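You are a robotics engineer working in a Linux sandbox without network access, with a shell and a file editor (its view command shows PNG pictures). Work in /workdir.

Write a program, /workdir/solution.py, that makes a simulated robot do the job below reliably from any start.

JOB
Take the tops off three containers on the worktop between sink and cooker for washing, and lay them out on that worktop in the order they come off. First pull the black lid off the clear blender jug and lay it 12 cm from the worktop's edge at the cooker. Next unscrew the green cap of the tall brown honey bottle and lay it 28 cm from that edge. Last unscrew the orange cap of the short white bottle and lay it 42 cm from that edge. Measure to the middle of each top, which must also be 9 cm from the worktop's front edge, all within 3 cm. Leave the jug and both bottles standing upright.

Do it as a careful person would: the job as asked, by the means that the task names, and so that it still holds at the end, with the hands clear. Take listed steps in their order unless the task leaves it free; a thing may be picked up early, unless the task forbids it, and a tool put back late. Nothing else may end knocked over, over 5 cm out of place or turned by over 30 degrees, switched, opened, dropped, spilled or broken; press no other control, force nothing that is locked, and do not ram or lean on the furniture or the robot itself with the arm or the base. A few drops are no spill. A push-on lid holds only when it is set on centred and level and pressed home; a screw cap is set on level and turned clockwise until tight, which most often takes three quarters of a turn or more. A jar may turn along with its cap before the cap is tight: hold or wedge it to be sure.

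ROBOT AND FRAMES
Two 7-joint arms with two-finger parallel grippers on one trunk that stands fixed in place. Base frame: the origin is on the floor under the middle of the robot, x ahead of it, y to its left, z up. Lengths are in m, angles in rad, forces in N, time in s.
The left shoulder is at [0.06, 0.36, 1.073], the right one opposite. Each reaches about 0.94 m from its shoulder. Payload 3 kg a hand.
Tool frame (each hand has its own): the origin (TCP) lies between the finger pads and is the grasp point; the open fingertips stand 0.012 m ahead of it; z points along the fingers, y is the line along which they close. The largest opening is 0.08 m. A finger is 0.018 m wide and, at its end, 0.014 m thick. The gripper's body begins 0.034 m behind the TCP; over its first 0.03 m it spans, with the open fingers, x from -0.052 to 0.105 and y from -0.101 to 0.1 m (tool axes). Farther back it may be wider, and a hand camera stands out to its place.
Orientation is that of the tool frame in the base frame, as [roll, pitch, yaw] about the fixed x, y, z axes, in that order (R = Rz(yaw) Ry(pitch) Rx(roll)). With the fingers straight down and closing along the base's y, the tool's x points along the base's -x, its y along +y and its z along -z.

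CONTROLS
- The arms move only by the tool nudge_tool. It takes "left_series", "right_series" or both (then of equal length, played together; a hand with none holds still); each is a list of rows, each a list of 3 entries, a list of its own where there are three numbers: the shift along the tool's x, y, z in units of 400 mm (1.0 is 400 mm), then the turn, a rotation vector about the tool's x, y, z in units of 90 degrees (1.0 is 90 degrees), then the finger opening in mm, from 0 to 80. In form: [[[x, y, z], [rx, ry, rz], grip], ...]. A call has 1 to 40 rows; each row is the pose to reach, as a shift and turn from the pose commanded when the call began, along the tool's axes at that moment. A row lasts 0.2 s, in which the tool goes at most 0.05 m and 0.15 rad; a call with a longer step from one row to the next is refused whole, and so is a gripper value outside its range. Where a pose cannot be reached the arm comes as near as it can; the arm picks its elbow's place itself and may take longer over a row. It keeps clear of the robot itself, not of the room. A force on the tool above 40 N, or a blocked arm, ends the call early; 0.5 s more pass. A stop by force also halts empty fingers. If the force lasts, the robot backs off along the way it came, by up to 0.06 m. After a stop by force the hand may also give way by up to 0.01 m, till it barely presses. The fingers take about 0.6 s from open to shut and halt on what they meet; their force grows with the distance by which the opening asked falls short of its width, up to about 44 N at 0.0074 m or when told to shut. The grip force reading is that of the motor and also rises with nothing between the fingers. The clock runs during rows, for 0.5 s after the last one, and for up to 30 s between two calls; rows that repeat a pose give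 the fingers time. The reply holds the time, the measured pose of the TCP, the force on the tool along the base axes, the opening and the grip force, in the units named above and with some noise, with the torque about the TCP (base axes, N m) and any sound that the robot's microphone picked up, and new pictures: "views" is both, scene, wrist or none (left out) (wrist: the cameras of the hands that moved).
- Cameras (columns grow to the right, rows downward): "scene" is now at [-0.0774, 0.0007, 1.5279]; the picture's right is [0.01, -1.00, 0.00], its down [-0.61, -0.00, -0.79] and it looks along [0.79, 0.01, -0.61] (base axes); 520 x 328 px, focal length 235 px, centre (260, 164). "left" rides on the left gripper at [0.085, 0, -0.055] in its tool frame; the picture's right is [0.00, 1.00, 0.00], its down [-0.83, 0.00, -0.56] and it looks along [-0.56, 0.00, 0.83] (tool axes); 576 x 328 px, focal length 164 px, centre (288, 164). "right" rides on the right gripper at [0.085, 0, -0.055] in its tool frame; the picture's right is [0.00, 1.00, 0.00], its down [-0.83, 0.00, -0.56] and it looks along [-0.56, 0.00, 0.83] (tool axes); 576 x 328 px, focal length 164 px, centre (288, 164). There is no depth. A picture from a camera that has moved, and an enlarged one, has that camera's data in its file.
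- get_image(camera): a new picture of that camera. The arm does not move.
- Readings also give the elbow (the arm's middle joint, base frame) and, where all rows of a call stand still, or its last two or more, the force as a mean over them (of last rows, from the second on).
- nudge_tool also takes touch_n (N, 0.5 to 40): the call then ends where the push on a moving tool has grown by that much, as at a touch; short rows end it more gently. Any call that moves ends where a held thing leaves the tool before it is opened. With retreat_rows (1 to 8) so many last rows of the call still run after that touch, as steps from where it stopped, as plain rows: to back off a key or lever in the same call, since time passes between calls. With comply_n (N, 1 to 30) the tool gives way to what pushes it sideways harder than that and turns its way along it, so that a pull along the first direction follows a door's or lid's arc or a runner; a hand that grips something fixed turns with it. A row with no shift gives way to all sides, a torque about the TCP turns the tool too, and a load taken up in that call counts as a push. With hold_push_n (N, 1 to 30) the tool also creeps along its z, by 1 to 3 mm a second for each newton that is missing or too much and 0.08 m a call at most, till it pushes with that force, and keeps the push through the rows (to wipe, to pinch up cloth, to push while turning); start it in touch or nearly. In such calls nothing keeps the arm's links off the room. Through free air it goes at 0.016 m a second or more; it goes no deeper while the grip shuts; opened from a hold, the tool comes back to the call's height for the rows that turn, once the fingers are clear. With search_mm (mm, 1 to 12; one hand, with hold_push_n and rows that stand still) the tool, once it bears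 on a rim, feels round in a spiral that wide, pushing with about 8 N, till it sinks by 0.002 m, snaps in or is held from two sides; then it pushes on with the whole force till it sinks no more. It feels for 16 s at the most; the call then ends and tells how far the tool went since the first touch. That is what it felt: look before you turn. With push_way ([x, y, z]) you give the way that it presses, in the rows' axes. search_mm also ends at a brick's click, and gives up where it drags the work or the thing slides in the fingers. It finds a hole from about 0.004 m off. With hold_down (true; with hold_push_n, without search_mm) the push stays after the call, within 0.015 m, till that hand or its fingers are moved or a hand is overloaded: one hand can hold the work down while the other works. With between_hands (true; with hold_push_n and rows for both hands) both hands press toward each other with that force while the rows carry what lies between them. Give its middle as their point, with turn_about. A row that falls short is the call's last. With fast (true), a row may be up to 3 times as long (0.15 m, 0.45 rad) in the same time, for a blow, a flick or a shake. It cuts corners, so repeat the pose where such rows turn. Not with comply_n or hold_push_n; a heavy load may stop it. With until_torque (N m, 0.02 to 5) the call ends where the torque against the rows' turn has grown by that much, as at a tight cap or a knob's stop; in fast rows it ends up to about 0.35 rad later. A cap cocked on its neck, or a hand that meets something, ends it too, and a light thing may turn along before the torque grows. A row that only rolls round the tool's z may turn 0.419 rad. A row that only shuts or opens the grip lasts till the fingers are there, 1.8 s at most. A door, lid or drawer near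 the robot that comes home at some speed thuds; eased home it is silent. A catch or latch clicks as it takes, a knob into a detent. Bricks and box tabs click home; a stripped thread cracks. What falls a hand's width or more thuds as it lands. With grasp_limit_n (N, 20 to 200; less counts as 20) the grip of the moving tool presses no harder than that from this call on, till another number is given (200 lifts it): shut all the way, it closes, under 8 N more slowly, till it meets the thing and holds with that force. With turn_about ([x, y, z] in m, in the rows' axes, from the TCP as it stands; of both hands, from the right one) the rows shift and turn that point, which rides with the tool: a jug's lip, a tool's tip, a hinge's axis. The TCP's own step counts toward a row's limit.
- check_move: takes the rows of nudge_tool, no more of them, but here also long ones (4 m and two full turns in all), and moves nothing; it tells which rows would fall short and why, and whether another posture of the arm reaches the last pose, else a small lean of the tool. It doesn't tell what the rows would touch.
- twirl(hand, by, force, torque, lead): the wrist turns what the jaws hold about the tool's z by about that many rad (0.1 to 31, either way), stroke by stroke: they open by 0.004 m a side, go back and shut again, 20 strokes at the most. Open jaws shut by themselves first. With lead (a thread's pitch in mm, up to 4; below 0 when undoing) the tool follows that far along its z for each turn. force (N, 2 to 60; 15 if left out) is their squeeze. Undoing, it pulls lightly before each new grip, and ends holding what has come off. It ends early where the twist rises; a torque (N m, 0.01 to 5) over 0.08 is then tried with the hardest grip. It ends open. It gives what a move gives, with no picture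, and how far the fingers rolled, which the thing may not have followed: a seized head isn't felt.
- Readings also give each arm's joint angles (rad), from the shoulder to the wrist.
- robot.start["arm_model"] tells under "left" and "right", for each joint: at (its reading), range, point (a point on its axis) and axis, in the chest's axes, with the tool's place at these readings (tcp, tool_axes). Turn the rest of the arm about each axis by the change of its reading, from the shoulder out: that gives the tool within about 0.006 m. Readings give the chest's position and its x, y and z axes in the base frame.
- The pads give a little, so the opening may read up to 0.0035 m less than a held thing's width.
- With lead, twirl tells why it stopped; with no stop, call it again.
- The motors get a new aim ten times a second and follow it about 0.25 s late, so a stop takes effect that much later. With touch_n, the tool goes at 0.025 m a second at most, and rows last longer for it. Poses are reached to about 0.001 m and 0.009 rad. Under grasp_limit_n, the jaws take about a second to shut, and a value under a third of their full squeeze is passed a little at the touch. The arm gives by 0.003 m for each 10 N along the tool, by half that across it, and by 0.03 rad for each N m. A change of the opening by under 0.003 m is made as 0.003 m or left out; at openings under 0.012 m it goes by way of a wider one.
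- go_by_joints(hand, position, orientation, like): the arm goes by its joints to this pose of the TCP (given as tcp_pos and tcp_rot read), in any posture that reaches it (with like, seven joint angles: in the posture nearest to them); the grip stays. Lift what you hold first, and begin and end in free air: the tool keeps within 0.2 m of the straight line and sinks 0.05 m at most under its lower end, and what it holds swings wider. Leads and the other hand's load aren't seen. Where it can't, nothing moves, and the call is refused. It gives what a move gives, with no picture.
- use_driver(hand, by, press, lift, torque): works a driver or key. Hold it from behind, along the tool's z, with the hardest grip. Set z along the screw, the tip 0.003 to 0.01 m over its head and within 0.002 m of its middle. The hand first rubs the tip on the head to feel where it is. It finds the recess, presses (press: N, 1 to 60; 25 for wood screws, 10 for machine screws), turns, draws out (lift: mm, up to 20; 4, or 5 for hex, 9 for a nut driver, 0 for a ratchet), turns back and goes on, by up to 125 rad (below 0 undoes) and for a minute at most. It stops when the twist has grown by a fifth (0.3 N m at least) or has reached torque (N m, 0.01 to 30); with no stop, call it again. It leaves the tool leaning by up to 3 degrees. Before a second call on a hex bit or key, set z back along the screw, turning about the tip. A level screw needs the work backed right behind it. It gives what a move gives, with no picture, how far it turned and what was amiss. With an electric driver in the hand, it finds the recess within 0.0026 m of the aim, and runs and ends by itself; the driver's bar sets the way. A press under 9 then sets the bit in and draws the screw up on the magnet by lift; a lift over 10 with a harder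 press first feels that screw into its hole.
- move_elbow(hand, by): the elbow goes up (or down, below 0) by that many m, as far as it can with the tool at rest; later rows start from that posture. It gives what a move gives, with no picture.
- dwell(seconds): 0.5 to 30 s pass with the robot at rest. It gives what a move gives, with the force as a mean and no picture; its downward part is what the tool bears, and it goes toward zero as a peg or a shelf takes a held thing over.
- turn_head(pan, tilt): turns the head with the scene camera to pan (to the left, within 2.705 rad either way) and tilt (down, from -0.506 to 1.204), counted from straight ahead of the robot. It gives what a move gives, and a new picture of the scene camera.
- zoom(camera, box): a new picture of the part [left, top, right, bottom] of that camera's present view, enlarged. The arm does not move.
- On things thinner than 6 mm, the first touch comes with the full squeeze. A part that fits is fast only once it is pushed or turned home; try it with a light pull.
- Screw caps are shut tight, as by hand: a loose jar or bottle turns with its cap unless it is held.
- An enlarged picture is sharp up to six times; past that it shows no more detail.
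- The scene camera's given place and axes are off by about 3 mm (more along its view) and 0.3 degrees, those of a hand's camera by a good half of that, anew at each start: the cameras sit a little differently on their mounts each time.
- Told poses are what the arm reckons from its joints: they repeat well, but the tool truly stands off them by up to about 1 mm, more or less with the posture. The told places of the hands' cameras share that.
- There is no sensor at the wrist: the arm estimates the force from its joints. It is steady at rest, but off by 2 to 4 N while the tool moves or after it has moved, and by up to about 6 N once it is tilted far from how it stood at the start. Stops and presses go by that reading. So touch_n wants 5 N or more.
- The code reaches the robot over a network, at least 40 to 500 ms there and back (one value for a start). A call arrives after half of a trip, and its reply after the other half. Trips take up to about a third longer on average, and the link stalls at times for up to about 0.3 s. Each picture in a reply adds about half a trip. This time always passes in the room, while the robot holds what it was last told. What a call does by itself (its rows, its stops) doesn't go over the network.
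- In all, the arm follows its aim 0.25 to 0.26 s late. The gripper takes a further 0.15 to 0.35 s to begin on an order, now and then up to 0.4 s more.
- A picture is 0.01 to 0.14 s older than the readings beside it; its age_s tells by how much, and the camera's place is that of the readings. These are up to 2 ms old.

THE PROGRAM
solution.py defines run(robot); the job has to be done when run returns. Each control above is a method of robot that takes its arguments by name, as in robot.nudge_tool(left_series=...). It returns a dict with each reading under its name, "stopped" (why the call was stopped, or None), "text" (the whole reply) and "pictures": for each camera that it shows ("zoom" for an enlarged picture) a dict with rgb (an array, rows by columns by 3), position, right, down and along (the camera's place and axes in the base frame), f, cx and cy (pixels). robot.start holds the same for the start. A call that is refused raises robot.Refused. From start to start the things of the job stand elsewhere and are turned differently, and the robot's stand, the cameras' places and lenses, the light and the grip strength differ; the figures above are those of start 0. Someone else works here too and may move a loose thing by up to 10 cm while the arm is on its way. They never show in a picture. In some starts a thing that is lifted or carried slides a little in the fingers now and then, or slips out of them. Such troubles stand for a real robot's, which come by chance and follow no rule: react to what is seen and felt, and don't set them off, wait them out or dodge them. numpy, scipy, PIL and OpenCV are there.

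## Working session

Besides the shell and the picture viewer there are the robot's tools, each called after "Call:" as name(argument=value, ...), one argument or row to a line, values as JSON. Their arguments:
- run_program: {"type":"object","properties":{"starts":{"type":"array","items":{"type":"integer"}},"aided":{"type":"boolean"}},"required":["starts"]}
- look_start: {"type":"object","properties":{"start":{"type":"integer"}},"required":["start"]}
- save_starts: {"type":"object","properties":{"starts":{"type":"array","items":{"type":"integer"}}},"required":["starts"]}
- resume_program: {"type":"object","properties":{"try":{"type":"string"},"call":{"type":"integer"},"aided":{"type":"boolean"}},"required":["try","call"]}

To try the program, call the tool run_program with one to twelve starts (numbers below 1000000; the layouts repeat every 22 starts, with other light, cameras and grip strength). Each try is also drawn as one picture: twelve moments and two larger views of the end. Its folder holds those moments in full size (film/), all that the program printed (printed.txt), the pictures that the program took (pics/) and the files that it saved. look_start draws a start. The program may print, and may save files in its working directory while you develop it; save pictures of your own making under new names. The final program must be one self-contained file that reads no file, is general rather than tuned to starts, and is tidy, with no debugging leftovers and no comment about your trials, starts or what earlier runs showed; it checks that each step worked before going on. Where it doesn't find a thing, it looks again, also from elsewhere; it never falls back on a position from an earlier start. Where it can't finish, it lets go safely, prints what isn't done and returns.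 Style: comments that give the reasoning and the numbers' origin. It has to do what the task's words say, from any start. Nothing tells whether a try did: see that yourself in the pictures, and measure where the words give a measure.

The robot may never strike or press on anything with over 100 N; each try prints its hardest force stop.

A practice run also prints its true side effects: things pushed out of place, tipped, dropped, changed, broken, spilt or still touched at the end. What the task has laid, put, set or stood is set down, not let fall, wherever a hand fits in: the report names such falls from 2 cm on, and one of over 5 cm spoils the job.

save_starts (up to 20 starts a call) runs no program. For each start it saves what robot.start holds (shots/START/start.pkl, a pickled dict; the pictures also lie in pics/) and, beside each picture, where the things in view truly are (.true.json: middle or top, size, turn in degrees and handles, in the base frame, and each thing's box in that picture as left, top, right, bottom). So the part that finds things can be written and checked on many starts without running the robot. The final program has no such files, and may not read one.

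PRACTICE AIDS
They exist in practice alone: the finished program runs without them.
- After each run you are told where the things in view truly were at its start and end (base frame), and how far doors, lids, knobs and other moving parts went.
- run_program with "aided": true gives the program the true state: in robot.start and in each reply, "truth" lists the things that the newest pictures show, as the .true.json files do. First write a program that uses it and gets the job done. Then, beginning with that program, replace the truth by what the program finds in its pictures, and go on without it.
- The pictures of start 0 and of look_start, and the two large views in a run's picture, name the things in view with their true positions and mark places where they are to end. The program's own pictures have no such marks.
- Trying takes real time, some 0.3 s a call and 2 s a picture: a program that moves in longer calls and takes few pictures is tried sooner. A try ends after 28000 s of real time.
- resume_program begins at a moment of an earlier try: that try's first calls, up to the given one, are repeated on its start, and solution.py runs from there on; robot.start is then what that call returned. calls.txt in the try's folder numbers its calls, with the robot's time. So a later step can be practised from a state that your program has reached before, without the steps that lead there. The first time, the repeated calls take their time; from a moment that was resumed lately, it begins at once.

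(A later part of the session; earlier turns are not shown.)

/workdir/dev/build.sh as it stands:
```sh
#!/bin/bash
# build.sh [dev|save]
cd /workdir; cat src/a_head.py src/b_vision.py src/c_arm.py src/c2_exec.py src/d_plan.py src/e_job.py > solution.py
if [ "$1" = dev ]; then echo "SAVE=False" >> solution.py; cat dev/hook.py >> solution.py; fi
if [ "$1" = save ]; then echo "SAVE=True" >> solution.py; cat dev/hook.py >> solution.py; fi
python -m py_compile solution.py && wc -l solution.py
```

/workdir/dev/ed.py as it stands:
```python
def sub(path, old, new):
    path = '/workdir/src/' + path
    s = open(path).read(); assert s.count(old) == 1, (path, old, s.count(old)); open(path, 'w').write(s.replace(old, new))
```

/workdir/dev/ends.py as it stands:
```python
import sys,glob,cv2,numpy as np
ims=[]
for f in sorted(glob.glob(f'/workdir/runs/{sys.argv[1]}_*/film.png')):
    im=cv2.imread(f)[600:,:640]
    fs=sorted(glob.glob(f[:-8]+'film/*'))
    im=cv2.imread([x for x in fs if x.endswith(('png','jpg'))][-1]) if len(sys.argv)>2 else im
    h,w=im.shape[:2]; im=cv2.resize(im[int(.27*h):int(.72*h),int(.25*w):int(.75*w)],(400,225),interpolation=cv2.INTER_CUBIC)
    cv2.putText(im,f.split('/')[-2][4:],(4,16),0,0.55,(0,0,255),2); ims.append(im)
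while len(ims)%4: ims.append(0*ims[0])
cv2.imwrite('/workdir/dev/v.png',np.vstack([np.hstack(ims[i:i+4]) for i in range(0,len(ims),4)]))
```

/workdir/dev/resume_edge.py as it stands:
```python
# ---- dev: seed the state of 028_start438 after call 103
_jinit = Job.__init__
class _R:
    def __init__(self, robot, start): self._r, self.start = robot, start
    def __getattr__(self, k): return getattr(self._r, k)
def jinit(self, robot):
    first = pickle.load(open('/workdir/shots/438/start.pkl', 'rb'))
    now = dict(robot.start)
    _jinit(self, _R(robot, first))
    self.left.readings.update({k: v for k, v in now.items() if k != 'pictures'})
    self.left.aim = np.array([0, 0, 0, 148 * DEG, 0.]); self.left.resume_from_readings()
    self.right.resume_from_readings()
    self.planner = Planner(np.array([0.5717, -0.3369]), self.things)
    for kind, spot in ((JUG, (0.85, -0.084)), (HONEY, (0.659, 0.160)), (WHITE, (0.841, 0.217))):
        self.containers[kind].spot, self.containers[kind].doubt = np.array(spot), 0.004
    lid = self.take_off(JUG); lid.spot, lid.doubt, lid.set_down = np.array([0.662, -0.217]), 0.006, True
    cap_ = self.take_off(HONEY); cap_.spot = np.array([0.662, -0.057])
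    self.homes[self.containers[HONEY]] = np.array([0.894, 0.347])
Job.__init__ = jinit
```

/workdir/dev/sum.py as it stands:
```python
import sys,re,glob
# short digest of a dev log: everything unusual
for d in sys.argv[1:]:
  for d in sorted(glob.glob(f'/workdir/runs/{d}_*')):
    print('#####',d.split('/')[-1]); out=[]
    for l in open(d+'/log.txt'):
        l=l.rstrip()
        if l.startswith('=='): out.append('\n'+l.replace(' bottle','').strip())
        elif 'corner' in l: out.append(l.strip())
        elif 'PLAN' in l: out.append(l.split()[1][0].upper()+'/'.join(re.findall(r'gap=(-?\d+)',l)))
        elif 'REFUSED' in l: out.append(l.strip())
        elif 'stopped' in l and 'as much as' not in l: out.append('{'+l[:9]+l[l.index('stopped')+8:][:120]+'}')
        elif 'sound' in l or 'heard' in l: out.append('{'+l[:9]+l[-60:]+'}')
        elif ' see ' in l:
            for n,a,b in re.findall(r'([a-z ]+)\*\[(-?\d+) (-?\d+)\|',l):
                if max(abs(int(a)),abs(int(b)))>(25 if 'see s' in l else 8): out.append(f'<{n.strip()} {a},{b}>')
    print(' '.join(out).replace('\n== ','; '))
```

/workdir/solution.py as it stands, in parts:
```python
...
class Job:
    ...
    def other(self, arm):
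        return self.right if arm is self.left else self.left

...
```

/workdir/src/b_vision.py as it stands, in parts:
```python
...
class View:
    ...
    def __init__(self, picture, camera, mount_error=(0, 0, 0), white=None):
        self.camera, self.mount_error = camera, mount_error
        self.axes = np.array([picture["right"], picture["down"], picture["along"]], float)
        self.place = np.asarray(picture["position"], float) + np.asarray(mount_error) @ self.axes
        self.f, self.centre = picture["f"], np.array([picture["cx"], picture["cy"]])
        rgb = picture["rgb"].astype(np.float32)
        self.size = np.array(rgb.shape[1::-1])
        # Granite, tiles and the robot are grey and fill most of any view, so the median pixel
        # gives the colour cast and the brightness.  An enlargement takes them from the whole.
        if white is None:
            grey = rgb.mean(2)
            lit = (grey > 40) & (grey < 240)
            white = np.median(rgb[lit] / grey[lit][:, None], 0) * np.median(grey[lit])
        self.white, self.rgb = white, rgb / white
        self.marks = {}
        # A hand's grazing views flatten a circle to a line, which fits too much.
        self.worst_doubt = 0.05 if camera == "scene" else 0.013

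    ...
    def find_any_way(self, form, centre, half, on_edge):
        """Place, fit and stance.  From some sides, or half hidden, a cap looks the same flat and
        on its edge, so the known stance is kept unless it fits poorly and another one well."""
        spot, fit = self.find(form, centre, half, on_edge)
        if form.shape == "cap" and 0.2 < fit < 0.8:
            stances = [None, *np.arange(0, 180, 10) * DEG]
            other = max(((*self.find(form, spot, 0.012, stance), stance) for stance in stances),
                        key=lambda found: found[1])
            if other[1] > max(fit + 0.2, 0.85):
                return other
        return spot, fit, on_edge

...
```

```bash
cd /workdir; n=$(grep -n "PRINT A try" runs/031_start500/log.txt | head -1 | cut -d: -f1); sed -n "$((n-14)),$((n+32))p" runs/031_start500/log.txt | cut -c1-200 | sed 's/ q=.*stopped/ stopped/; s/ q=[-0-9. ]*$//'; grep -c EDGE runs/031_start*/log.txt | tr '\n' ' '
```

```text
      TRUE honey bottle cap [0.605, 0.211, 1.124] -21.0 0
 205.7 l nudge 6T p=0.6059 0.2114 1.1294 F=1 -1 1 oF=-2 -4 -2 w=0.0346 g=48.1
      TRUE honey bottle cap [0.605, 0.211, 1.153] -21.0 0
 207.3 l nudge 4  p=0.6057 0.2114 1.1594 F=-0 -2 1 oF=-1 -4 -2 w=0.0346 g=48.2
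 208.4 r nudge 1  p=0.5999 0.2074 0.9854 F=-1 -4 -2 oF=-0 -2 1 w=0.0637 g=47.6
 210.1 r nudge 2  p=0.5999 0.2074 0.9855 F=-2 -4 -2 oF=-0 -2 1 w=0.0694 g=0.1
 211.8 r nudge 2  p=0.5999 0.2074 0.9854 F=-2 -4 -2 oF=-0 -2 1 w=0.0797 g=0.0
 213.7 r nudge 5  p=0.5332 0.1848 0.9865 F=-0 -1 -1 oF=-0 -2 1 w=0.0797 g=0.0
 218.4 r nudge18  p=0.5303 -0.3801 1.2804 F=-0 -3 -1 oF=-1 -1 1 w=0.0797 g=0.1
   PLAN lay gap=27 at=0.610 -0.058 0.941 yaw=104 pitch=90 1s
      TRUE honey bottle cap [0.697, 0.096, 1.153] 9.0 0
 221.6 l nudge 5  p=0.6975 0.0970 1.1593 F=1 -1 2 oF=1 -4 -1 w=0.0346 g=48.0
      TRUE honey bottle cap [0.63, -0.033, 0.908] 41.0 0
 224.5 l nudge10  p=0.6126 -0.0545 0.9442 F=0 -1 2 oF=1 -3 -1 w=0.0 g=37.3 stopped in row 10 (left hand): the held thing left the tool; the commanded pose is now
== PRINT A try to take off the green cap and lay it down failed: the green cap slipped from the fingers.
== let_go left
 226.4 l nudge 2  p=0.6125 -0.0543 0.9443 F=-0 -0 2 oF=1 -3 -1 w=0.08 g=0.0
   PLAN retreat gap=29 at=0.563 -0.010 1.250 yaw=104 pitch=90 0s
 230.6 l nudge14  p=0.5638 -0.0100 1.2497 F=-1 -1 2 oF=-1 -4 -1 w=0.08 g=0.1
== let_go right
== search_for green cap
 235.5 l go_by 0  p=0.4205 0.4807 1.3295 F=1 0 3 oF=-0 -3 -1 w=0.08 g=0.1
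      POSTURE wanted 0.07 -1.04 -0.32 2.54 -0.16 0.75 -3.30
      see sZ open jug[-0 -2|0.72|5] open honey bottle[0 1|1.03|4] white bottle[1 -0|0.97|7] lid[-3 -1|0.80|9] green cap*[7 2|1.00|19]
 241.4 r go_by 0  p=0.6299 -0.0688 1.2504 F=-1 -3 -0 oF=-0 0 1 w=0.0797 g=0.2
      see r open jug[-0 -2|0.62|5] open honey bottle[0 1|0.69|4] white bottle*[2 1|0.98|5] lid*[1 -1|0.67|10] green cap*[-0 -1|0.99|4]
      see rZ green cap*[0 -0|1.00|4]
== carry green cap 
   PLAN carry gap=40 at=0.630 -0.033 0.916 yaw=-39 pitch=69 2s
 246.5 r go_by 0  p=0.5971 -0.0066 1.2499 F=1 -0 -0 oF=1 0 0 w=0.0797 g=0.1
      see r open jug[-0 -2|0.81|5] open honey bottle-[0 1|0.11|4] white bottle*[3 -0|0.99|5] lid*[2 -3|0.87|6] green cap*[1 -1|0.99|4]
      see rZ green cap*[1 -1|1.00|4]
 250.9 r nudge10  p=0.6160 -0.0219 0.9601 F=-1 -2 0 oF=0 1 1 w=0.0797 g=0.0
      see r open jug-[-0 -2|0.00|5] open honey bottle-[0 1|0.00|4] white bottle-[3 -0|0.00|5] lid-[2 -3|0.34|6] green cap*[-1 -1|1.00|3]
      see rZ green cap*[-1 -1|1.00|3]
 255.2 r nudge10T p=0.6295 -0.0347 0.9160 F=1 -2 1 oF=0 1 2 w=0.0797 g=0.1
 257.4 r nudge 2  p=0.6295 -0.0348 0.9161 F=1 -2 1 oF=-0 1 2 w=0.0346 g=47.7
      TRUE honey bottle cap [0.629, -0.033, 0.933] 41.0 0
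 259.1 r nudge 4  p=0.6292 -0.0337 0.9410 F=1 -2 -2 oF=-0 1 2 w=0.0346 g=47.9
      TRUE honey bottle cap [0.633, -0.045, 0.933] 41.0 0
 260.1 r nudge 1  p=0.6329 -0.0453 0.9409 F=0 -1 1 oF=-0 1 2 w=0.0346 g=48.3
      TRUE honey bottle cap [0.61, -0.057, 0.933] 41.0 0
 261.4 r nudge 2  p=0.6103 -0.0574 0.9411 F=2 1 -0 oF=-0 0 2 w=0.0346 g=47.9
      TRUE honey bottle cap [0.61, -0.057, 0.908] 41.0 0
 265.0 r nudge13T p=0.6103 -0.0574 0.9160 F=0 -1 1 oF=1 1 2 w=0.0346 g=47.8 stopped in row 13 (right hand): the force on the tool changed by as much as was aske
 266.6 r nudge 3T p=0.6103 -0.0575 0.9160 F=-0 -1 0 oF=1 0 2 w=0.0346 g=48.1 stopped in row 3 (right hand): the force on the tool changed by as much as was aske
 267.7 r nudge 1  p=0.6104 -0.0574 0.9160 F=-0 -1 0 oF=1 0 2 w=0.0346 g=47.9
runs/031_start500/log.txt:0 runs/031_start501/log.txt:0 runs/031_start502/log.txt:1 runs/031_start503/log.txt:0 runs/031_start504/log.txt:0 runs/031_start505/log.txt:0 runs/031_start506/log.txt:0 runs/031_start507/log.txt:0 runs/031_start508/log.txt:0 runs/031_start509/log.txt:0 runs/031_start510/log.txt:0 
```

```bash
cd /workdir; grep -n -B3 -A8 EDGE runs/031_start502/log.txt | cut -c1-210 | sed 's/ q=.*stopped/ stopped/; s/ q=[-0-9. ]*$//'; python dev/sum.py 031 2>/dev/null | cut -c1-250 | head -40
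```

```text
152-      see l open jug[-1 0|0.81|4] open honey bottle*[1 1|0.90|4] white bottle-[2 3|0.01|5] lid-[-5 -1|0.25|9] green cap[0 1|1.00|4]
153-      see lZ open honey bottle*[1 1|1.50|3]
154- 197.2 l nudge 4  p=0.6274 0.2010 1.1559 F=-2 -1 0 oF=-0 -0 0 w=0.0798 g=0.0
155:      see l open jug-[-1 0|0.51|4] open honey bottle*[0 -0|1.34|3] white bottle-[2 3|0.00|5] lid-[-5 -1|0.08|9] green cap*[-4 12|0.86|7|EDGE150]
156-      see lZ open honey bottle*[-0 -0|1.50|3]
157-== let_go left
158-   PLAN retreat gap=40 at=0.620 0.203 1.250 yaw=45 pitch=66 0s
159- 199.9 l nudge 5  p=0.6199 0.2035 1.2501 F=-1 0 -2 oF=-0 -1 1 w=0.0798 g=0.0
160-      see l open jug[-1 0|0.80|4] open honey bottle*[0 0|1.03|3] white bottle-[2 3|0.07|5] lid-[-5 -1|0.20|9] green cap*[1 1|1.00|5]
161-      see lZ open honey bottle*[0 0|1.50|3]
162-== carry open honey bottle 
163-   PLAN carry gap=40 at=0.642 0.214 1.111 yaw=42 pitch=63 1s
##### 031_start500
corner 0.5204 -0.3376 0 2 ; carry jug C17 O-4892/-151 O26/26 ; carry honey C40 O40/29 ; unscrew honey L27 { 224.5 l in row 10 (left hand): the held thing left the tool; the commanded pose is now the measured one} ; PRINT A try to take off the green c
##### 031_start501
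corner 0.5225 -0.3355 3 5 ; carry jug C17 O-6699/-2145 O26/26 ; carry honey C33 O40/29 ; unscrew honey L27 ; carry open honey C28 O-34/0 O40/15 ; carry white C40 O40/15 ; unscrew white L27 ; carry open white C40 ; check_all ; PRINT The three tops are
##### 031_start502
corner 0.5195 -0.2877 -0 2 ; carry jug C17 O9/29 O40/29 ; carry honey C40 O40/29 ; unscrew honey L27 ; carry open honey C40 <green cap -4,12> ; let_go left R40 ; carry open honey C40 O-7471/-8990 O40/15 ; carry white C28 O40/15 ; unscrew white L27 ; 
##### 031_start503
corner 0.5726 -0.3381 3 2 ; carry jug C17 O-3758/0 O24/26 ; carry honey C40 O40/30 ; unscrew honey L27 ; carry open honey C40 O24/-1105 O40/15 ; carry white C40 O40/15 ; unscrew white L21 ; carry open white C40 ; check_all ; PRINT The three tops are 
##### 031_start504
corner 0.5726 -0.3371 3 3 <white bottle 5,10> ; carry jug C18 O-7557/-9989 O23/26 ; carry honey C40 O40/30 ; unscrew honey L27 ; carry open honey C40 O-6903/-593 O40/15 ; carry white C40 O40/15 ; unscrew white L27 ; carry open white C40 ; check_all ;
##### 031_start505
corner 0.5721 -0.2851 2 5 <honey bottle 6,19> <white bottle 9,9> <honey bottle 9,25> <white bottle 13,13> ; carry jug C18 <white bottle 3,9> O22/26 ; unscrew honey O40/29 ; unscrew honey L27 O-6753/6 O15/30 ; carry white C18 O14/30 ; unscrew white L2
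##### 031_start506
corner 0.6234 -0.2877 3 2 ; carry jug C18 O13/-421 O23/26 ; carry honey C40 O40/30 ; unscrew honey L27 ; carry open honey C40 O-2538/-1161 O15/30 ; carry white C16 O15/30 ; unscrew white L27 ; carry open white C18 ; check_all ; PRINT The three tops a
##### 031_start507
corner 0.5714 -0.3871 1 3 ; carry jug C17 O-6746/-903 O22/28 ; carry honey C40 O35/30 ; unscrew honey L27 ; carry open honey C40 O16/15 ; unscrew white L24 ; check_all ; PRINT The three tops are laid out.
##### 031_start508
corner 0.5217 -0.2884 2 2 ; carry jug C17 O-1220/30 O40/30 ; carry honey C40 O40/29 ; unscrew honey L27 ; carry open honey C37 O-7222/-4284 O40/15 ; carry white C40 O40/15 ; unscrew white L27 ; carry open white C40 ; check_all ; PRINT The three tops 
##### 031_start509
corner 0.5206 -0.3366 1 3 ; carry jug C17 O40/29 ; unscrew honey L27 O-6648/15 O31/15 ; carry white C40 O31/15 ; unscrew white L27 ; carry open white C40 ; check_all ; PRINT The three tops are laid out.
##### 031_start510
corner 0.5717 -0.3366 2 3 ; carry jug C17 O-6572/-648 O24/26 ; carry honey C40 O40/30 ; unscrew honey L27 ; carry open honey C40 O-6805/-3098 O40/15 ; carry white C16 O40/15 ; unscrew white L27 ; carry open white C23 ; check_all ; PRINT The three top
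```

```bash
cd /workdir/dev; python - <<'EOF'
from ed import sub
sub('b_vision.py', '''        """Place, fit and stance.  From some sides, or half hidden, a cap looks the same flat and
        on its edge, so the known stance is kept unless it fits poorly and another one well."""''',
'''        """Place, fit and stance.  From some sides, or half hidden, a cap looks much the same flat
        and on its edge, so only a clearly better fit in an enlarged view changes the stance."""''')
sub('b_vision.py', '''        if form.shape == "cap" and 0.2 < fit < 0.8:''', '''        if form.shape == "cap" and self.is_enlarged and 0.2 < fit < 0.8:''')
sub('b_vision.py', "            if other[1] > max(fit + 0.2, 0.85):\n", "            if other[1] > max(fit + 0.2, 0.8):\n")
sub('b_vision.py', '''        self.camera, self.mount_error = camera, mount_error
''', '''        self.camera, self.mount_error, self.is_enlarged = camera, mount_error, white is not None
''')
EOF
cd ..; awk 'length>100' src/*.py; dev/build.sh dev; cat dev/resume_edge.py >> solution.py; python -m py_compile solution.py
```

```text
1258 solution.py
```

Call:
resume_program(
  try="028_start438",
  call=103,
  aided=true,
)

```text
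start 438: the program ran to its end; ended at 493 s after 172 calls; force stops 0; side effects: none; picture: runs/032_start438/film.png
truly, at the start (base frame, m): blender lid middle [0.85, -0.083, 1.14], turned -105.0 degrees; sink worktop top [0.78, 0.02, 0.9], turned -90.0 degrees; honey bottle middle [0.894, 0.347, 1.006], turned -6.0 degrees; honey bottle cap middle [0.894, 0.347, 1.108], turned -6.0 degrees; sweetener bottle middle [0.838, 0.216, 0.958], turned -7.0 degrees; sweetener bottle cap middle [0.838, 0.216, 1.011], turned -7.0 degrees; blender jug middle [0.85, -0.11, 1.015], turned -90.0 degrees
truly, at the end (base frame, m): blender lid middle [0.662, -0.216, 0.918], turned -105.0 degrees; sink worktop top [0.78, 0.02, 0.9], turned -90.0 degrees; honey bottle middle [0.893, 0.347, 1.006], turned -6.0 degrees; honey bottle cap middle [0.663, -0.057, 0.908], turned -97.0 degrees; sweetener bottle middle [0.834, 0.215, 0.958], turned -6.0 degrees; sweetener bottle cap middle [0.662, 0.082, 0.908], turned -53.0 degrees; front left burner knob middle [0.531, -0.43, 0.838], turned to 0.0 degrees (shut 0.0, open 160.0)
truly, parts that move: front left burner knob turns from 0 (shut) to 160 (open) degrees: 0 at the start, 0 to 0 on the way, 0 at the end; cutlery drawer slides from 0 (shut) to 390 (open) mm: 0 at the start, 0 to 0 on the way, 0 at the end; utensil drawer slides from 0 (shut) to 390 (open) mm: 0 at the start, 0 to 0 on the way, 0 at the end; soap dispenser pump slides from 0 (shut) to 13 (open) mm: -0 at the start, -0 to -0 on the way, -0 at the end; cold tap turns from 0 (shut) to 70 (open) degrees: 0 at the start, 0 to 0 on the way, 0 at the end; hot tap turns from 0 (shut) to 70 (open) degrees: 0 at the start, 0 to 0 on the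 way, 0 at the end
The three tops are laid out.
```

```bash
cd /workdir; grep -n "==\|EDGE\|PLAN\|TRUE.*cap\|TRUE sweet" runs/032_start438/log.txt | cut -c1-190 | sed 's/open jug.*green/green/' | head -60
```

```text
3:      TRUE honey bottle cap [0.654, -0.041, 0.918] -34.0 90
6:== search_for green cap
10:      TRUE sweetener bottle [0.838, 0.216, 0.958] -7.0 0
11:      TRUE sweetener bottle cap [0.838, 0.216, 1.011] -7.0 0
12:      see sZ green cap*[5 2|0.88|25|EDGE60]
14:      see r green cap*[-2 4|0.98|4|EDGE60]
15:      see rZ green cap[-2 4|0.83|4|EDGE60]
16:== carry green cap 
17:   PLAN carry gap=22 at=0.652 -0.037 0.916 yaw=60 pitch=90 2s
19:      see r green cap*[-1 -1|0.97|4|EDGE60]
20:      see rZ green cap*[-0 -1|0.99|4|EDGE60]
25:      see r green cap*[-1 -0|1.00|3|EDGE60]
26:      see rZ green cap*[-1 -0|1.00|3|EDGE60]
29:      TRUE honey bottle cap [0.652, -0.042, 0.944] -31.0 90
31:      TRUE honey bottle cap [0.646, -0.052, 0.943] -103.0 47
33:      TRUE honey bottle cap [0.659, -0.055, 0.943] -103.0 47
35:      TRUE honey bottle cap [0.66, -0.055, 0.918] -103.0 47
39:      TRUE honey bottle cap [0.648, -0.051, 0.908] -97.0 0
46:== carry green cap 
47:   PLAN carry gap=40 at=0.648 -0.051 0.916 yaw=-40 pitch=64 1s
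56:      TRUE honey bottle cap [0.648, -0.051, 0.934] -97.0 0
58:      TRUE honey bottle cap [0.67, -0.053, 0.933] -97.0 0
60:      TRUE honey bottle cap [0.663, -0.057, 0.933] -97.0 0
62:      TRUE honey bottle cap [0.663, -0.057, 0.908] -97.0 0
72:== carry open honey bottle 
75:   PLAN carry gap=40 at=0.659 0.160 1.111 yaw=33 pitch=28 1s
101:   PLAN opening gap=-6855 at=0.842 0.218 1.018 yaw=-22 pitch=90 | gap=-772 at=0.766 0.214 0.957 yaw=3 pitch=0 2s
102:   PLAN opening gap=40 at=0.667 0.229 1.018 yaw=-10 pitch=90 | gap=15 at=0.593 0.210 0.957 yaw=15 pitch=0 2s
103:== carry white bottle 
104:   PLAN carry gap=40 at=0.842 0.218 1.015 yaw=38 pitch=29 1s
113:      TRUE sweetener bottle [0.838, 0.216, 0.983] -7.0 0
114:      TRUE sweetener bottle cap [0.838, 0.216, 1.037] -7.0 0
116:      TRUE sweetener bottle [0.689, 0.27, 0.983] -7.0 0
117:      TRUE sweetener bottle cap [0.69, 0.27, 1.036] -7.0 0
119:      TRUE sweetener bottle [0.666, 0.229, 0.983] -7.0 0
120:      TRUE sweetener bottle cap [0.666, 0.229, 1.036] -7.0 0
122:      TRUE sweetener bottle [0.665, 0.229, 0.958] -7.0 0
123:      TRUE sweetener bottle cap [0.665, 0.229, 1.012] -7.0 0
133:   PLAN opening gap=40 at=0.666 0.229 1.018 yaw=-10 pitch=90 | gap=15 at=0.593 0.210 0.957 yaw=15 pitch=0 2s
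134:== unscrew white bottle  
174:      TRUE sweetener bottle cap [0.665, 0.227, 1.026] -66.0 0
176:      TRUE sweetener bottle cap [0.665, 0.227, 1.056] -66.0 0
183:   PLAN lay gap=27 at=0.662 0.083 0.941 yaw=53 pitch=89 1s
184:      TRUE sweetener bottle cap [0.722, 0.09, 1.057] -59.0 1
186:      TRUE sweetener bottle cap [0.662, 0.083, 0.935] -53.0 1
188:      TRUE sweetener bottle cap [0.662, 0.083, 0.908] -53.0 1
198:== carry open white bottle 
199:   PLAN carry gap=40 at=0.666 0.228 1.014 yaw=22 pitch=58 1s
208:      TRUE sweetener bottle [0.664, 0.228, 0.981] -6.0 0
210:      TRUE sweetener bottle [0.74, 0.249, 0.981] -6.0 0
212:      TRUE sweetener bottle [0.835, 0.215, 0.981] -6.0 0
214:      TRUE sweetener bottle [0.836, 0.216, 0.958] -6.0 0
224:== check_all
233:== PRINT The three tops are laid out.
```

```bash
cd /workdir; dev/build.sh; awk 'length>100' solution.py; grep -n "open(\|pickle\|truth\|log(" solution.py; python -m pyflakes solution.py 2>&1 | head; md5sum solution.py; rm -rf dev/src_v3; cp -r src dev/src_v3
```

```text
1181 solution.py
319:        shade = cv2.GaussianBlur(np.log(self.rgb.mean(2) + 0.05), (0, 0), 0.7)
1046:    def open(self, kind):
python3.13: No module named pyflakes
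0b0fd9482ee8cfa5458029d3ccbe5ee9  solution.py
```

Call:
run_program(
  starts=[600,601,602,603,604,605,606,607,608,609,610],
)

```text
start 600: the program ran to its end; ended at 342 s after 197 calls; force stops 0; side effects: none; picture: runs/033_start600/film.png
truly, at the start (base frame, m): blender lid middle [0.85, -0.107, 1.14], turned -105.0 degrees; sink worktop top [0.78, 0.07, 0.9], turned -90.0 degrees; honey bottle middle [0.913, 0.152, 1.006], turned 129.0 degrees; honey bottle cap middle [0.913, 0.152, 1.108], turned 130.0 degrees; sweetener bottle middle [0.755, 0.245, 0.958], turned -77.0 degrees; sweetener bottle cap middle [0.755, 0.245, 1.011], turned -77.0 degrees
truly, at the end (base frame, m): blender lid middle [0.665, -0.168, 0.918], turned -107.0 degrees; sink worktop top [0.78, 0.07, 0.9], turned -90.0 degrees; honey bottle middle [0.913, 0.154, 1.006], turned 130.0 degrees; honey bottle cap middle [0.665, -0.006, 0.908], turned 114.0 degrees; sweetener bottle middle [0.756, 0.245, 0.958], turned -77.0 degrees; sweetener bottle cap middle [0.666, 0.132, 0.908], turned -77.0 degrees; front left burner knob middle [0.531, -0.38, 0.838], turned to 0.0 degrees (shut 0.0, open 160.0); back left burner knob middle [0.531, -0.465, 0.838], turned to 0.0 degrees (shut 0.0, open 160.0)
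truly, parts that move: front left burner knob turns from 0 (shut) to 160 (open) degrees: 0 at the start, 0 to 0 on the way, 0 at the end; cutlery drawer slides from 0 (shut) to 390 (open) mm: 0 at the start, 0 to 0 on the way, 0 at the end; back left burner knob turns from 0 (shut) to 160 (open) degrees: 0 at the start, 0 to 0 on the way, 0 at the end; soap dispenser pump slides from 0 (shut) to 13 (open) mm: -0 at the start, -0 to -0 on the way, -0 at the end; cold tap turns from 0 (shut) to 70 (open) degrees: 0 at the start, 0 to 0 on the way, 0 at the end; utensil drawer slides from 0 (shut) to 390 (open) mm: 0 at the start, 0 to 0 on the way, 0 at the end
The three tops are laid out.

start 601: the program ran to its end; ended at 457 s after 232 calls; force stops 0; side effects: none; picture: runs/033_start601/film.png
truly, at the start (base frame, m): blender lid middle [0.9, -0.101, 1.14], turned -105.0 degrees; sink worktop top [0.83, 0.02, 0.9], turned -90.0 degrees; honey bottle middle [0.782, 0.166, 1.006], turned 45.0 degrees; honey bottle cap middle [0.782, 0.166, 1.108], turned 45.0 degrees; sweetener bottle middle [0.825, 0.302, 0.958], turned -60.0 degrees; sweetener bottle cap middle [0.825, 0.302, 1.011], turned -60.0 degrees
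truly, at the end (base frame, m): blender lid middle [0.709, -0.214, 0.918], turned -105.0 degrees; sink worktop top [0.83, 0.02, 0.9], turned -90.0 degrees; honey bottle middle [0.783, 0.167, 1.006], turned 49.0 degrees; honey bottle cap middle [0.713, -0.055, 0.908], turned -2.0 degrees; sweetener bottle middle [0.824, 0.302, 0.958], turned -60.0 degrees; sweetener bottle cap middle [0.716, 0.088, 0.908], turned 85.0 degrees; front left burner knob middle [0.581, -0.43, 0.838], turned to 0.0 degrees (shut 0.0, open 160.0)
truly, parts that move: cutlery drawer slides from 0 (shut) to 390 (open) mm: 0 at the start, 0 to 0 on the way, 0 at the end; front left burner knob turns from 0 (shut) to 160 (open) degrees: 0 at the start, 0 to 0 on the way, 0 at the end; back left burner knob turns from 0 (shut) to 160 (open) degrees: 0 at the start, 0 to 0 on the way, 0 at the end; soap dispenser pump slides from 0 (shut) to 13 (open) mm: -0 at the start, -0 to -0 on the way, -0 at the end; utensil drawer slides from 0 (shut) to 390 (open) mm: 0 at the start, 0 to 0 on the way, 0 at the end; cold tap turns from 0 (shut) to 70 (open) degrees: 0 at the start, 0 to 0 on the way, 0 at the end; hot tap turns from 0 (shut) to 70 (open) degrees: 0 at the start, 0 to 0 on the way, 0 at the end
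The three tops are laid out.

start 602: the program ran to its end; ended at 461 s after 236 calls; force stops 0; side effects: none; picture: runs/033_start602/film.png
truly, at the start (base frame, m): blender lid middle [0.85, -0.175, 1.14], turned -105.0 degrees; sink worktop top [0.78, -0.03, 0.9], turned -90.0 degrees; honey bottle middle [0.896, -0.044, 1.006], turned -20.0 degrees; honey bottle cap middle [0.896, -0.044, 1.108], turned -20.0 degrees; sweetener bottle middle [0.939, 0.285, 0.958], turned 7.0 degrees; sweetener bottle cap middle [0.939, 0.285, 1.011], turned 7.0 degrees
truly, at the end (base frame, m): blender lid middle [0.663, -0.267, 0.918], turned -105.0 degrees; sink worktop top [0.78, -0.03, 0.9], turned -90.0 degrees; honey bottle middle [0.896, -0.044, 1.006], turned -20.0 degrees; honey bottle cap middle [0.661, -0.11, 0.908], turned 3.0 degrees; sweetener bottle middle [0.939, 0.284, 0.958], turned 7.0 degrees; sweetener bottle cap middle [0.662, 0.032, 0.908], turned -38.0 degrees
truly, parts that move: cutlery drawer slides from 0 (shut) to 390 (open) mm: 0 at the start, 0 to 0 on the way, 0 at the end; front left burner knob turns from 0 (shut) to 160 (open) degrees: 0 at the start, 0 to 0 on the way, 0 at the end; back left burner knob turns from 0 (shut) to 160 (open) degrees: 0 at the start, 0 to 0 on the way, 0 at the end; soap dispenser pump slides from 0 (shut) to 13 (open) mm: -0 at the start, -0 to -0 on the way, -0 at the end; utensil drawer slides from 0 (shut) to 390 (open) mm: 0 at the start, 0 to 0 on the way, 0 at the end; cold tap turns from 0 (shut) to 70 (open) degrees: 0 at the start, 0 to 0 on the way, 0 at the end; hot tap turns from 0 (shut) to 70 (open) degrees: 0 at the start, 0 to 0 on the way, 0 at the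 end
The three tops are laid out.

start 603: the program ran to its end; ended at 401 s after 197 calls; force stops 0; side effects: none; picture: runs/033_start603/film.png
truly, at the start (base frame, m): blender lid middle [0.8, -0.093, 1.14], turned -105.0 degrees; sink worktop top [0.73, 0.02, 0.9], turned -90.0 degrees; honey bottle middle [0.827, 0.033, 1.006], turned -14.0 degrees; honey bottle cap middle [0.827, 0.033, 1.108], turned -14.0 degrees; sweetener bottle middle [0.615, 0.298, 0.958], turned 22.0 degrees; sweetener bottle cap middle [0.615, 0.298, 1.011], turned 22.0 degrees; oven knob middle [0.481, -0.638, 0.838], turned to 0.0 degrees (shut 0.0, open 200.0); back right burner knob middle [0.481, -0.76, 0.838], turned to 0.0 degrees (shut 0.0, open 160.0)
truly, at the end (base frame, m): blender lid middle [0.614, -0.215, 0.918], turned -105.0 degrees; sink worktop top [0.73, 0.02, 0.9], turned -90.0 degrees; honey bottle middle [0.827, 0.033, 1.006], turned -14.0 degrees; honey bottle cap middle [0.612, -0.055, 0.908], turned 106.0 degrees; sweetener bottle middle [0.615, 0.298, 0.958], turned 22.0 degrees; sweetener bottle cap middle [0.612, 0.085, 0.908], turned -10.0 degrees; front left burner knob middle [0.481, -0.43, 0.838], turned to 0.0 degrees (shut 0.0, open 160.0)
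truly, parts that move: oven knob turns from 0 (shut) to 200 (open) degrees: 0 at the start, 0 to 0 on the way, 0 at the end; back right burner knob turns from 0 (shut) to 160 (open) degrees: 0 at the start, 0 to 0 on the way, 0 at the end; cutlery drawer slides from 0 (shut) to 390 (open) mm: 0 at the start, 0 to 0 on the way, 0 at the end; front left burner knob turns from 0 (shut) to 160 (open) degrees: 0 at the start, 0 to 0 on the way, 0 at the end; back left burner knob turns from 0 (shut) to 160 (open) degrees: 0 at the start, 0 to 0 on the way, 0 at the end; soap dispenser pump slides from 0 (shut) to 13 (open) mm: -0 at the start, -0 to -0 on the way, -0 at the end; utensil drawer slides from 0 (shut) to 390 (open) mm: 0 at the start, 0 to 0 on the way, 0 at the end; cold tap turns from 0 (shut) to 70 (open) degrees: 0 at the start, 0 to 0 on the way, 0 at the end
The three tops are laid out.

start 604: the program ran to its end; ended at 425 s after 237 calls; force stops 0; side effects: none; picture: runs/033_start604/film.png
truly, at the start (base frame, m): blender lid middle [0.85, -0.139, 1.14], turned -105.0 degrees; sink worktop top [0.78, 0.02, 0.9], turned -90.0 degrees; honey bottle middle [0.96, 0.257, 1.006], turned 54.0 degrees; honey bottle cap middle [0.96, 0.257, 1.108], turned 54.0 degrees; sweetener bottle middle [0.869, 0.012, 0.958], turned -109.0 degrees; sweetener bottle cap middle [0.869, 0.012, 1.011], turned -109.0 degrees
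truly, at the end (base frame, m): blender lid middle [0.661, -0.218, 0.918], turned -105.0 degrees; sink worktop top [0.78, 0.02, 0.9], turned -90.0 degrees; honey bottle middle [0.959, 0.257, 1.006], turned 54.0 degrees; honey bottle cap middle [0.662, -0.058, 0.908], turned 52.0 degrees; sweetener bottle middle [0.868, 0.012, 0.958], turned -111.0 degrees; sweetener bottle cap middle [0.662, 0.082, 0.908], turned -167.0 degrees; front left burner knob middle [0.531, -0.43, 0.838], turned to 0.0 degrees (shut 0.0, open 160.0)
truly, parts that move: cutlery drawer slides from 0 (shut) to 390 (open) mm: 0 at the start, 0 to 0 on the way, 0 at the end; front left burner knob turns from 0 (shut) to 160 (open) degrees: 0 at the start, 0 to 0 on the way, 0 at the end; back left burner knob turns from 0 (shut) to 160 (open) degrees: 0 at the start, 0 to 0 on the way, 0 at the end; soap dispenser pump slides from 0 (shut) to 13 (open) mm: -0 at the start, -0 to -0 on the way, -0 at the end; cold tap turns from 0 (shut) to 70 (open) degrees: 0 at the start, 0 to 0 on the way, 0 at the end; hot tap turns from 0 (shut) to 70 (open) degrees: 0 at the start, 0 to 0 on the way, 0 at the end; utensil drawer slides from 0 (shut) to 390 (open) mm: 0 at the start, 0 to 0 on the way, 0 at the end
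The three tops are laid out.

start 605: the program ran to its end; ended at 477 s after 231 calls; force stops 0; side effects: none; picture: runs/033_start605/film.png
truly, at the start (base frame, m): blender lid middle [0.9, -0.096, 1.14], turned -105.0 degrees; sink worktop top [0.83, 0.02, 0.9], turned -90.0 degrees; honey bottle middle [0.955, 0.224, 1.006], turned 176.0 degrees; honey bottle cap middle [0.955, 0.224, 1.108], turned 176.0 degrees; sweetener bottle middle [0.645, 0.18, 0.958], turned -96.0 degrees; sweetener bottle cap middle [0.645, 0.18, 1.011], turned -96.0 degrees
truly, at the end (base frame, m): blender lid middle [0.71, -0.217, 0.918], turned -105.0 degrees; sink worktop top [0.83, 0.02, 0.9], turned -90.0 degrees; honey bottle middle [0.953, 0.225, 1.006], turned 176.0 degrees; honey bottle cap middle [0.713, -0.056, 0.908], turned -139.0 degrees; sweetener bottle middle [0.645, 0.181, 0.958], turned -95.0 degrees; sweetener bottle cap middle [0.714, 0.084, 0.908], turned -152.0 degrees; front left burner knob middle [0.581, -0.43, 0.838], turned to 0.0 degrees (shut 0.0, open 160.0)
truly, parts that move: cutlery drawer slides from 0 (shut) to 390 (open) mm: 0 at the start, 0 to 0 on the way, 0 at the end; front left burner knob turns from 0 (shut) to 160 (open) degrees: 0 at the start, 0 to 0 on the way, 0 at the end; back left burner knob turns from 0 (shut) to 160 (open) degrees: 0 at the start, 0 to 0 on the way, 0 at the end; soap dispenser pump slides from 0 (shut) to 13 (open) mm: -0 at the start, -0 to -0 on the way, -0 at the end; cold tap turns from 0 (shut) to 70 (open) degrees: 0 at the start, 0 to 0 on the way, 0 at the end; hot tap turns from 0 (shut) to 70 (open) degrees: 0 at the start, 0 to 0 on the way, 0 at the end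; utensil drawer slides from 0 (shut) to 390 (open) mm: 0 at the start, 0 to 0 on the way, 0 at the end
The three tops are laid out.

start 606: the program ran to its end; ended at 328 s after 197 calls; force stops 0; side effects: none; picture: runs/033_start606/film.png
truly, at the start (base frame, m): blender lid middle [0.85, -0.148, 1.14], turned -105.0 degrees; sink worktop top [0.78, 0.02, 0.9], turned -90.0 degrees; honey bottle middle [0.914, 0.008, 1.006], turned -120.0 degrees; honey bottle cap middle [0.914, 0.008, 1.108], turned -120.0 degrees; sweetener bottle middle [0.702, 0.256, 0.958], turned -38.0 degrees; sweetener bottle cap middle [0.702, 0.256, 1.011], turned -38.0 degrees
truly, at the end (base frame, m): blender lid middle [0.661, -0.218, 0.918], turned -105.0 degrees; sink worktop top [0.78, 0.02, 0.9], turned -90.0 degrees; honey bottle middle [0.914, 0.009, 1.006], turned -120.0 degrees; honey bottle cap middle [0.662, -0.059, 0.908], turned -94.0 degrees; sweetener bottle middle [0.702, 0.256, 0.958], turned -38.0 degrees; sweetener bottle cap middle [0.661, 0.082, 0.908], turned -104.0 degrees; front left burner knob middle [0.531, -0.43, 0.838], turned to 0.0 degrees (shut 0.0, open 160.0)
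truly, parts that move: cutlery drawer slides from 0 (shut) to 390 (open) mm: 0 at the start, 0 to 0 on the way, 0 at the end; front left burner knob turns from 0 (shut) to 160 (open) degrees: 0 at the start, 0 to 0 on the way, 0 at the end; back left burner knob turns from 0 (shut) to 160 (open) degrees: 0 at the start, 0 to 0 on the way, 0 at the end; soap dispenser pump slides from 0 (shut) to 13 (open) mm: -0 at the start, -0 to -0 on the way, -0 at the end; utensil drawer slides from 0 (shut) to 390 (open) mm: 0 at the start, 0 to 0 on the way, 0 at the end; cold tap turns from 0 (shut) to 70 (open) degrees: 0 at the start, 0 to 0 on the way, 0 at the end
The three tops are laid out.

start 607: the program ran to its end; ended at 338 s after 197 calls; force stops 0; side effects: none; picture: runs/033_start607/film.png
truly, at the start (base frame, m): blender lid middle [0.874, -0.19, 1.14], turned -105.0 degrees; sink worktop top [0.78, 0.02, 0.9], turned -90.0 degrees; honey bottle middle [0.935, 0.178, 1.006], turned 125.0 degrees; honey bottle cap middle [0.935, 0.178, 1.108], turned 126.0 degrees; sweetener bottle middle [0.735, 0.212, 0.958], turned -120.0 degrees; sweetener bottle cap middle [0.735, 0.212, 1.011], turned -120.0 degrees
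truly, at the end (base frame, m): blender lid middle [0.662, -0.216, 0.918], turned -106.0 degrees; sink worktop top [0.78, 0.02, 0.9], turned -90.0 degrees; honey bottle middle [0.935, 0.178, 1.006], turned 125.0 degrees; honey bottle cap middle [0.664, -0.059, 0.908], turned 100.0 degrees; sweetener bottle middle [0.735, 0.212, 0.958], turned -120.0 degrees; sweetener bottle cap middle [0.662, 0.082, 0.908], turned -109.0 degrees; front left burner knob middle [0.531, -0.43, 0.838], turned to 0.0 degrees (shut 0.0, open 160.0)
truly, parts that move: front left burner knob turns from 0 (shut) to 160 (open) degrees: 0 at the start, 0 to 0 on the way, 0 at the end; cutlery drawer slides from 0 (shut) to 390 (open) mm: 0 at the start, 0 to 0 on the way, 0 at the end; back left burner knob turns from 0 (shut) to 160 (open) degrees: 0 at the start, 0 to 0 on the way, 0 at the end; soap dispenser pump slides from 0 (shut) to 13 (open) mm: -0 at the start, -0 to -0 on the way, -0 at the end; cold tap turns from 0 (shut) to 70 (open) degrees: 0 at the start, 0 to 0 on the way, 0 at the end; utensil drawer slides from 0 (shut) to 390 (open) mm: 0 at the start, 0 to 0 on the way, 0 at the end
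The three tops are laid out.

start 608: the program ran to its end; ended at 466 s after 237 calls; force stops 0; side effects: none; picture: runs/033_start608/film.png
truly, at the start (base frame, m): blender lid middle [0.85, -0.113, 1.14], turned -105.0 degrees; sink worktop top [0.78, 0.07, 0.9], turned -90.0 degrees; honey bottle middle [0.751, 0.27, 1.006], turned 95.0 degrees; honey bottle cap middle [0.751, 0.27, 1.108], turned 95.0 degrees; sweetener bottle middle [0.644, 0.223, 0.958], turned 77.0 degrees; sweetener bottle cap middle [0.644, 0.223, 1.011], turned 77.0 degrees
truly, at the end (base frame, m): blender lid middle [0.662, -0.168, 0.918], turned -105.0 degrees; sink worktop top [0.78, 0.07, 0.9], turned -90.0 degrees; honey bottle middle [0.751, 0.27, 1.006], turned 95.0 degrees; honey bottle cap middle [0.662, -0.009, 0.908], turned 91.0 degrees; sweetener bottle middle [0.644, 0.222, 0.958], turned 78.0 degrees; sweetener bottle cap middle [0.663, 0.133, 0.908], turned 87.0 degrees; front left burner knob middle [0.531, -0.38, 0.838], turned to 0.0 degrees (shut 0.0, open 160.0); back left burner knob middle [0.531, -0.465, 0.838], turned to 0.0 degrees (shut 0.0, open 160.0)
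truly, parts that move: front left burner knob turns from 0 (shut) to 160 (open) degrees: 0 at the start, 0 to 0 on the way, 0 at the end; cutlery drawer slides from 0 (shut) to 390 (open) mm: 0 at the start, 0 to 0 on the way, 0 at the end; back left burner knob turns from 0 (shut) to 160 (open) degrees: 0 at the start, 0 to 0 on the way, 0 at the end; soap dispenser pump slides from 0 (shut) to 13 (open) mm: -0 at the start, -0 to -0 on the way, -0 at the end; cold tap turns from 0 (shut) to 70 (open) degrees: 0 at the start, 0 to 0 on the way, 0 at the end; utensil drawer slides from 0 (shut) to 390 (open) mm: 0 at the start, 0 to 0 on the way, 0 at the end
The three tops are laid out.

start 609: the program ran to its end; ended at 387 s after 217 calls; force stops 0; side effects: none; picture: runs/033_start609/film.png
truly, at the start (base frame, m): blender lid middle [0.8, -0.125, 1.14], turned -105.0 degrees; sink worktop top [0.73, 0.02, 0.9], turned -90.0 degrees; honey bottle middle [0.835, 0.254, 1.006], turned -140.0 degrees; honey bottle cap middle [0.835, 0.254, 1.108], turned -139.0 degrees; sweetener bottle middle [0.601, 0.334, 0.958], turned -85.0 degrees; sweetener bottle cap middle [0.601, 0.334, 1.011], turned -85.0 degrees; blender jug middle [0.8, -0.152, 1.015], turned -90.0 degrees
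truly, at the end (base frame, m): blender lid middle [0.611, -0.217, 0.918], turned -105.0 degrees; sink worktop top [0.73, 0.02, 0.9], turned -90.0 degrees; honey bottle middle [0.835, 0.254, 1.006], turned -139.0 degrees; honey bottle cap middle [0.61, -0.058, 0.908], turned -142.0 degrees; sweetener bottle middle [0.601, 0.334, 0.958], turned -85.0 degrees; sweetener bottle cap middle [0.608, 0.084, 0.908], turned -177.0 degrees; front left burner knob middle [0.481, -0.43, 0.838], turned to 0.0 degrees (shut 0.0, open 160.0)
truly, parts that move: cutlery drawer slides from 0 (shut) to 390 (open) mm: 0 at the start, 0 to 0 on the way, 0 at the end; front left burner knob turns from 0 (shut) to 160 (open) degrees: 0 at the start, 0 to 0 on the way, 0 at the end; back left burner knob turns from 0 (shut) to 160 (open) degrees: 0 at the start, 0 to 0 on the way, 0 at the end; soap dispenser pump slides from 0 (shut) to 13 (open) mm: -0 at the start, -0 to -0 on the way, -0 at the end; cold tap turns from 0 (shut) to 70 (open) degrees: 0 at the start, 0 to 0 on the way, 0 at the end; hot tap turns from 0 (shut) to 70 (open) degrees: 0 at the start, 0 to 0 on the way, 0 at the end; utensil drawer slides from 0 (shut) to 390 (open) mm: 0 at the start, 0 to 0 on the way, 0 at the end
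A try to take off the green cap and lay it down failed: the green cap slipped from the fingers.
The three tops are laid out.

start 610: the program ran to its end; ended at 378 s after 231 calls; force stops 0; side effects: none; picture: runs/033_start610/film.png
truly, at the start (base frame, m): blender lid middle [0.8, -0.16, 1.14], turned -105.0 degrees; sink worktop top [0.73, 0.02, 0.9], turned -90.0 degrees; honey bottle middle [0.816, 0.216, 1.006], turned 37.0 degrees; honey bottle cap middle [0.816, 0.216, 1.108], turned 37.0 degrees; sweetener bottle middle [0.845, 0.056, 0.958], turned 74.0 degrees; sweetener bottle cap middle [0.845, 0.056, 1.011], turned 73.0 degrees; blender jug middle [0.8, -0.187, 1.015], turned -90.0 degrees
truly, at the end (base frame, m): blender lid middle [0.613, -0.216, 0.918], turned -105.0 degrees; sink worktop top [0.73, 0.02, 0.9], turned -90.0 degrees; honey bottle middle [0.816, 0.216, 1.006], turned 36.0 degrees; honey bottle cap middle [0.611, -0.058, 0.908], turned 32.0 degrees; sweetener bottle middle [0.846, 0.057, 0.958], turned 74.0 degrees; sweetener bottle cap middle [0.611, 0.083, 0.908], turned 18.0 degrees; blender jug middle [0.8, -0.187, 1.015], turned -90.0 degrees; front left burner knob middle [0.481, -0.43, 0.838], turned to 0.0 degrees (shut 0.0, open 160.0)
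truly, parts that move: front left burner knob turns from 0 (shut) to 160 (open) degrees: 0 at the start, 0 to 0 on the way, 0 at the end; cutlery drawer slides from 0 (shut) to 390 (open) mm: 0 at the start, 0 to 0 on the way, 0 at the end; back left burner knob turns from 0 (shut) to 160 (open) degrees: 0 at the start, 0 to 0 on the way, 0 at the end; soap dispenser pump slides from 0 (shut) to 13 (open) mm: -0 at the start, -0 to -0 on the way, -0 at the end; cold tap turns from 0 (shut) to 70 (open) degrees: 0 at the start, 0 to 0 on the way, 0 at the end; utensil drawer slides from 0 (shut) to 390 (open) mm: 0 at the start, 0 to 0 on the way, 0 at the end
The three tops are laid out.
```

```bash
cd /workdir; python dev/ends.py 033 raw; cp solution.py dev/final_0b0fd9.py
```

```text
(no output)
```

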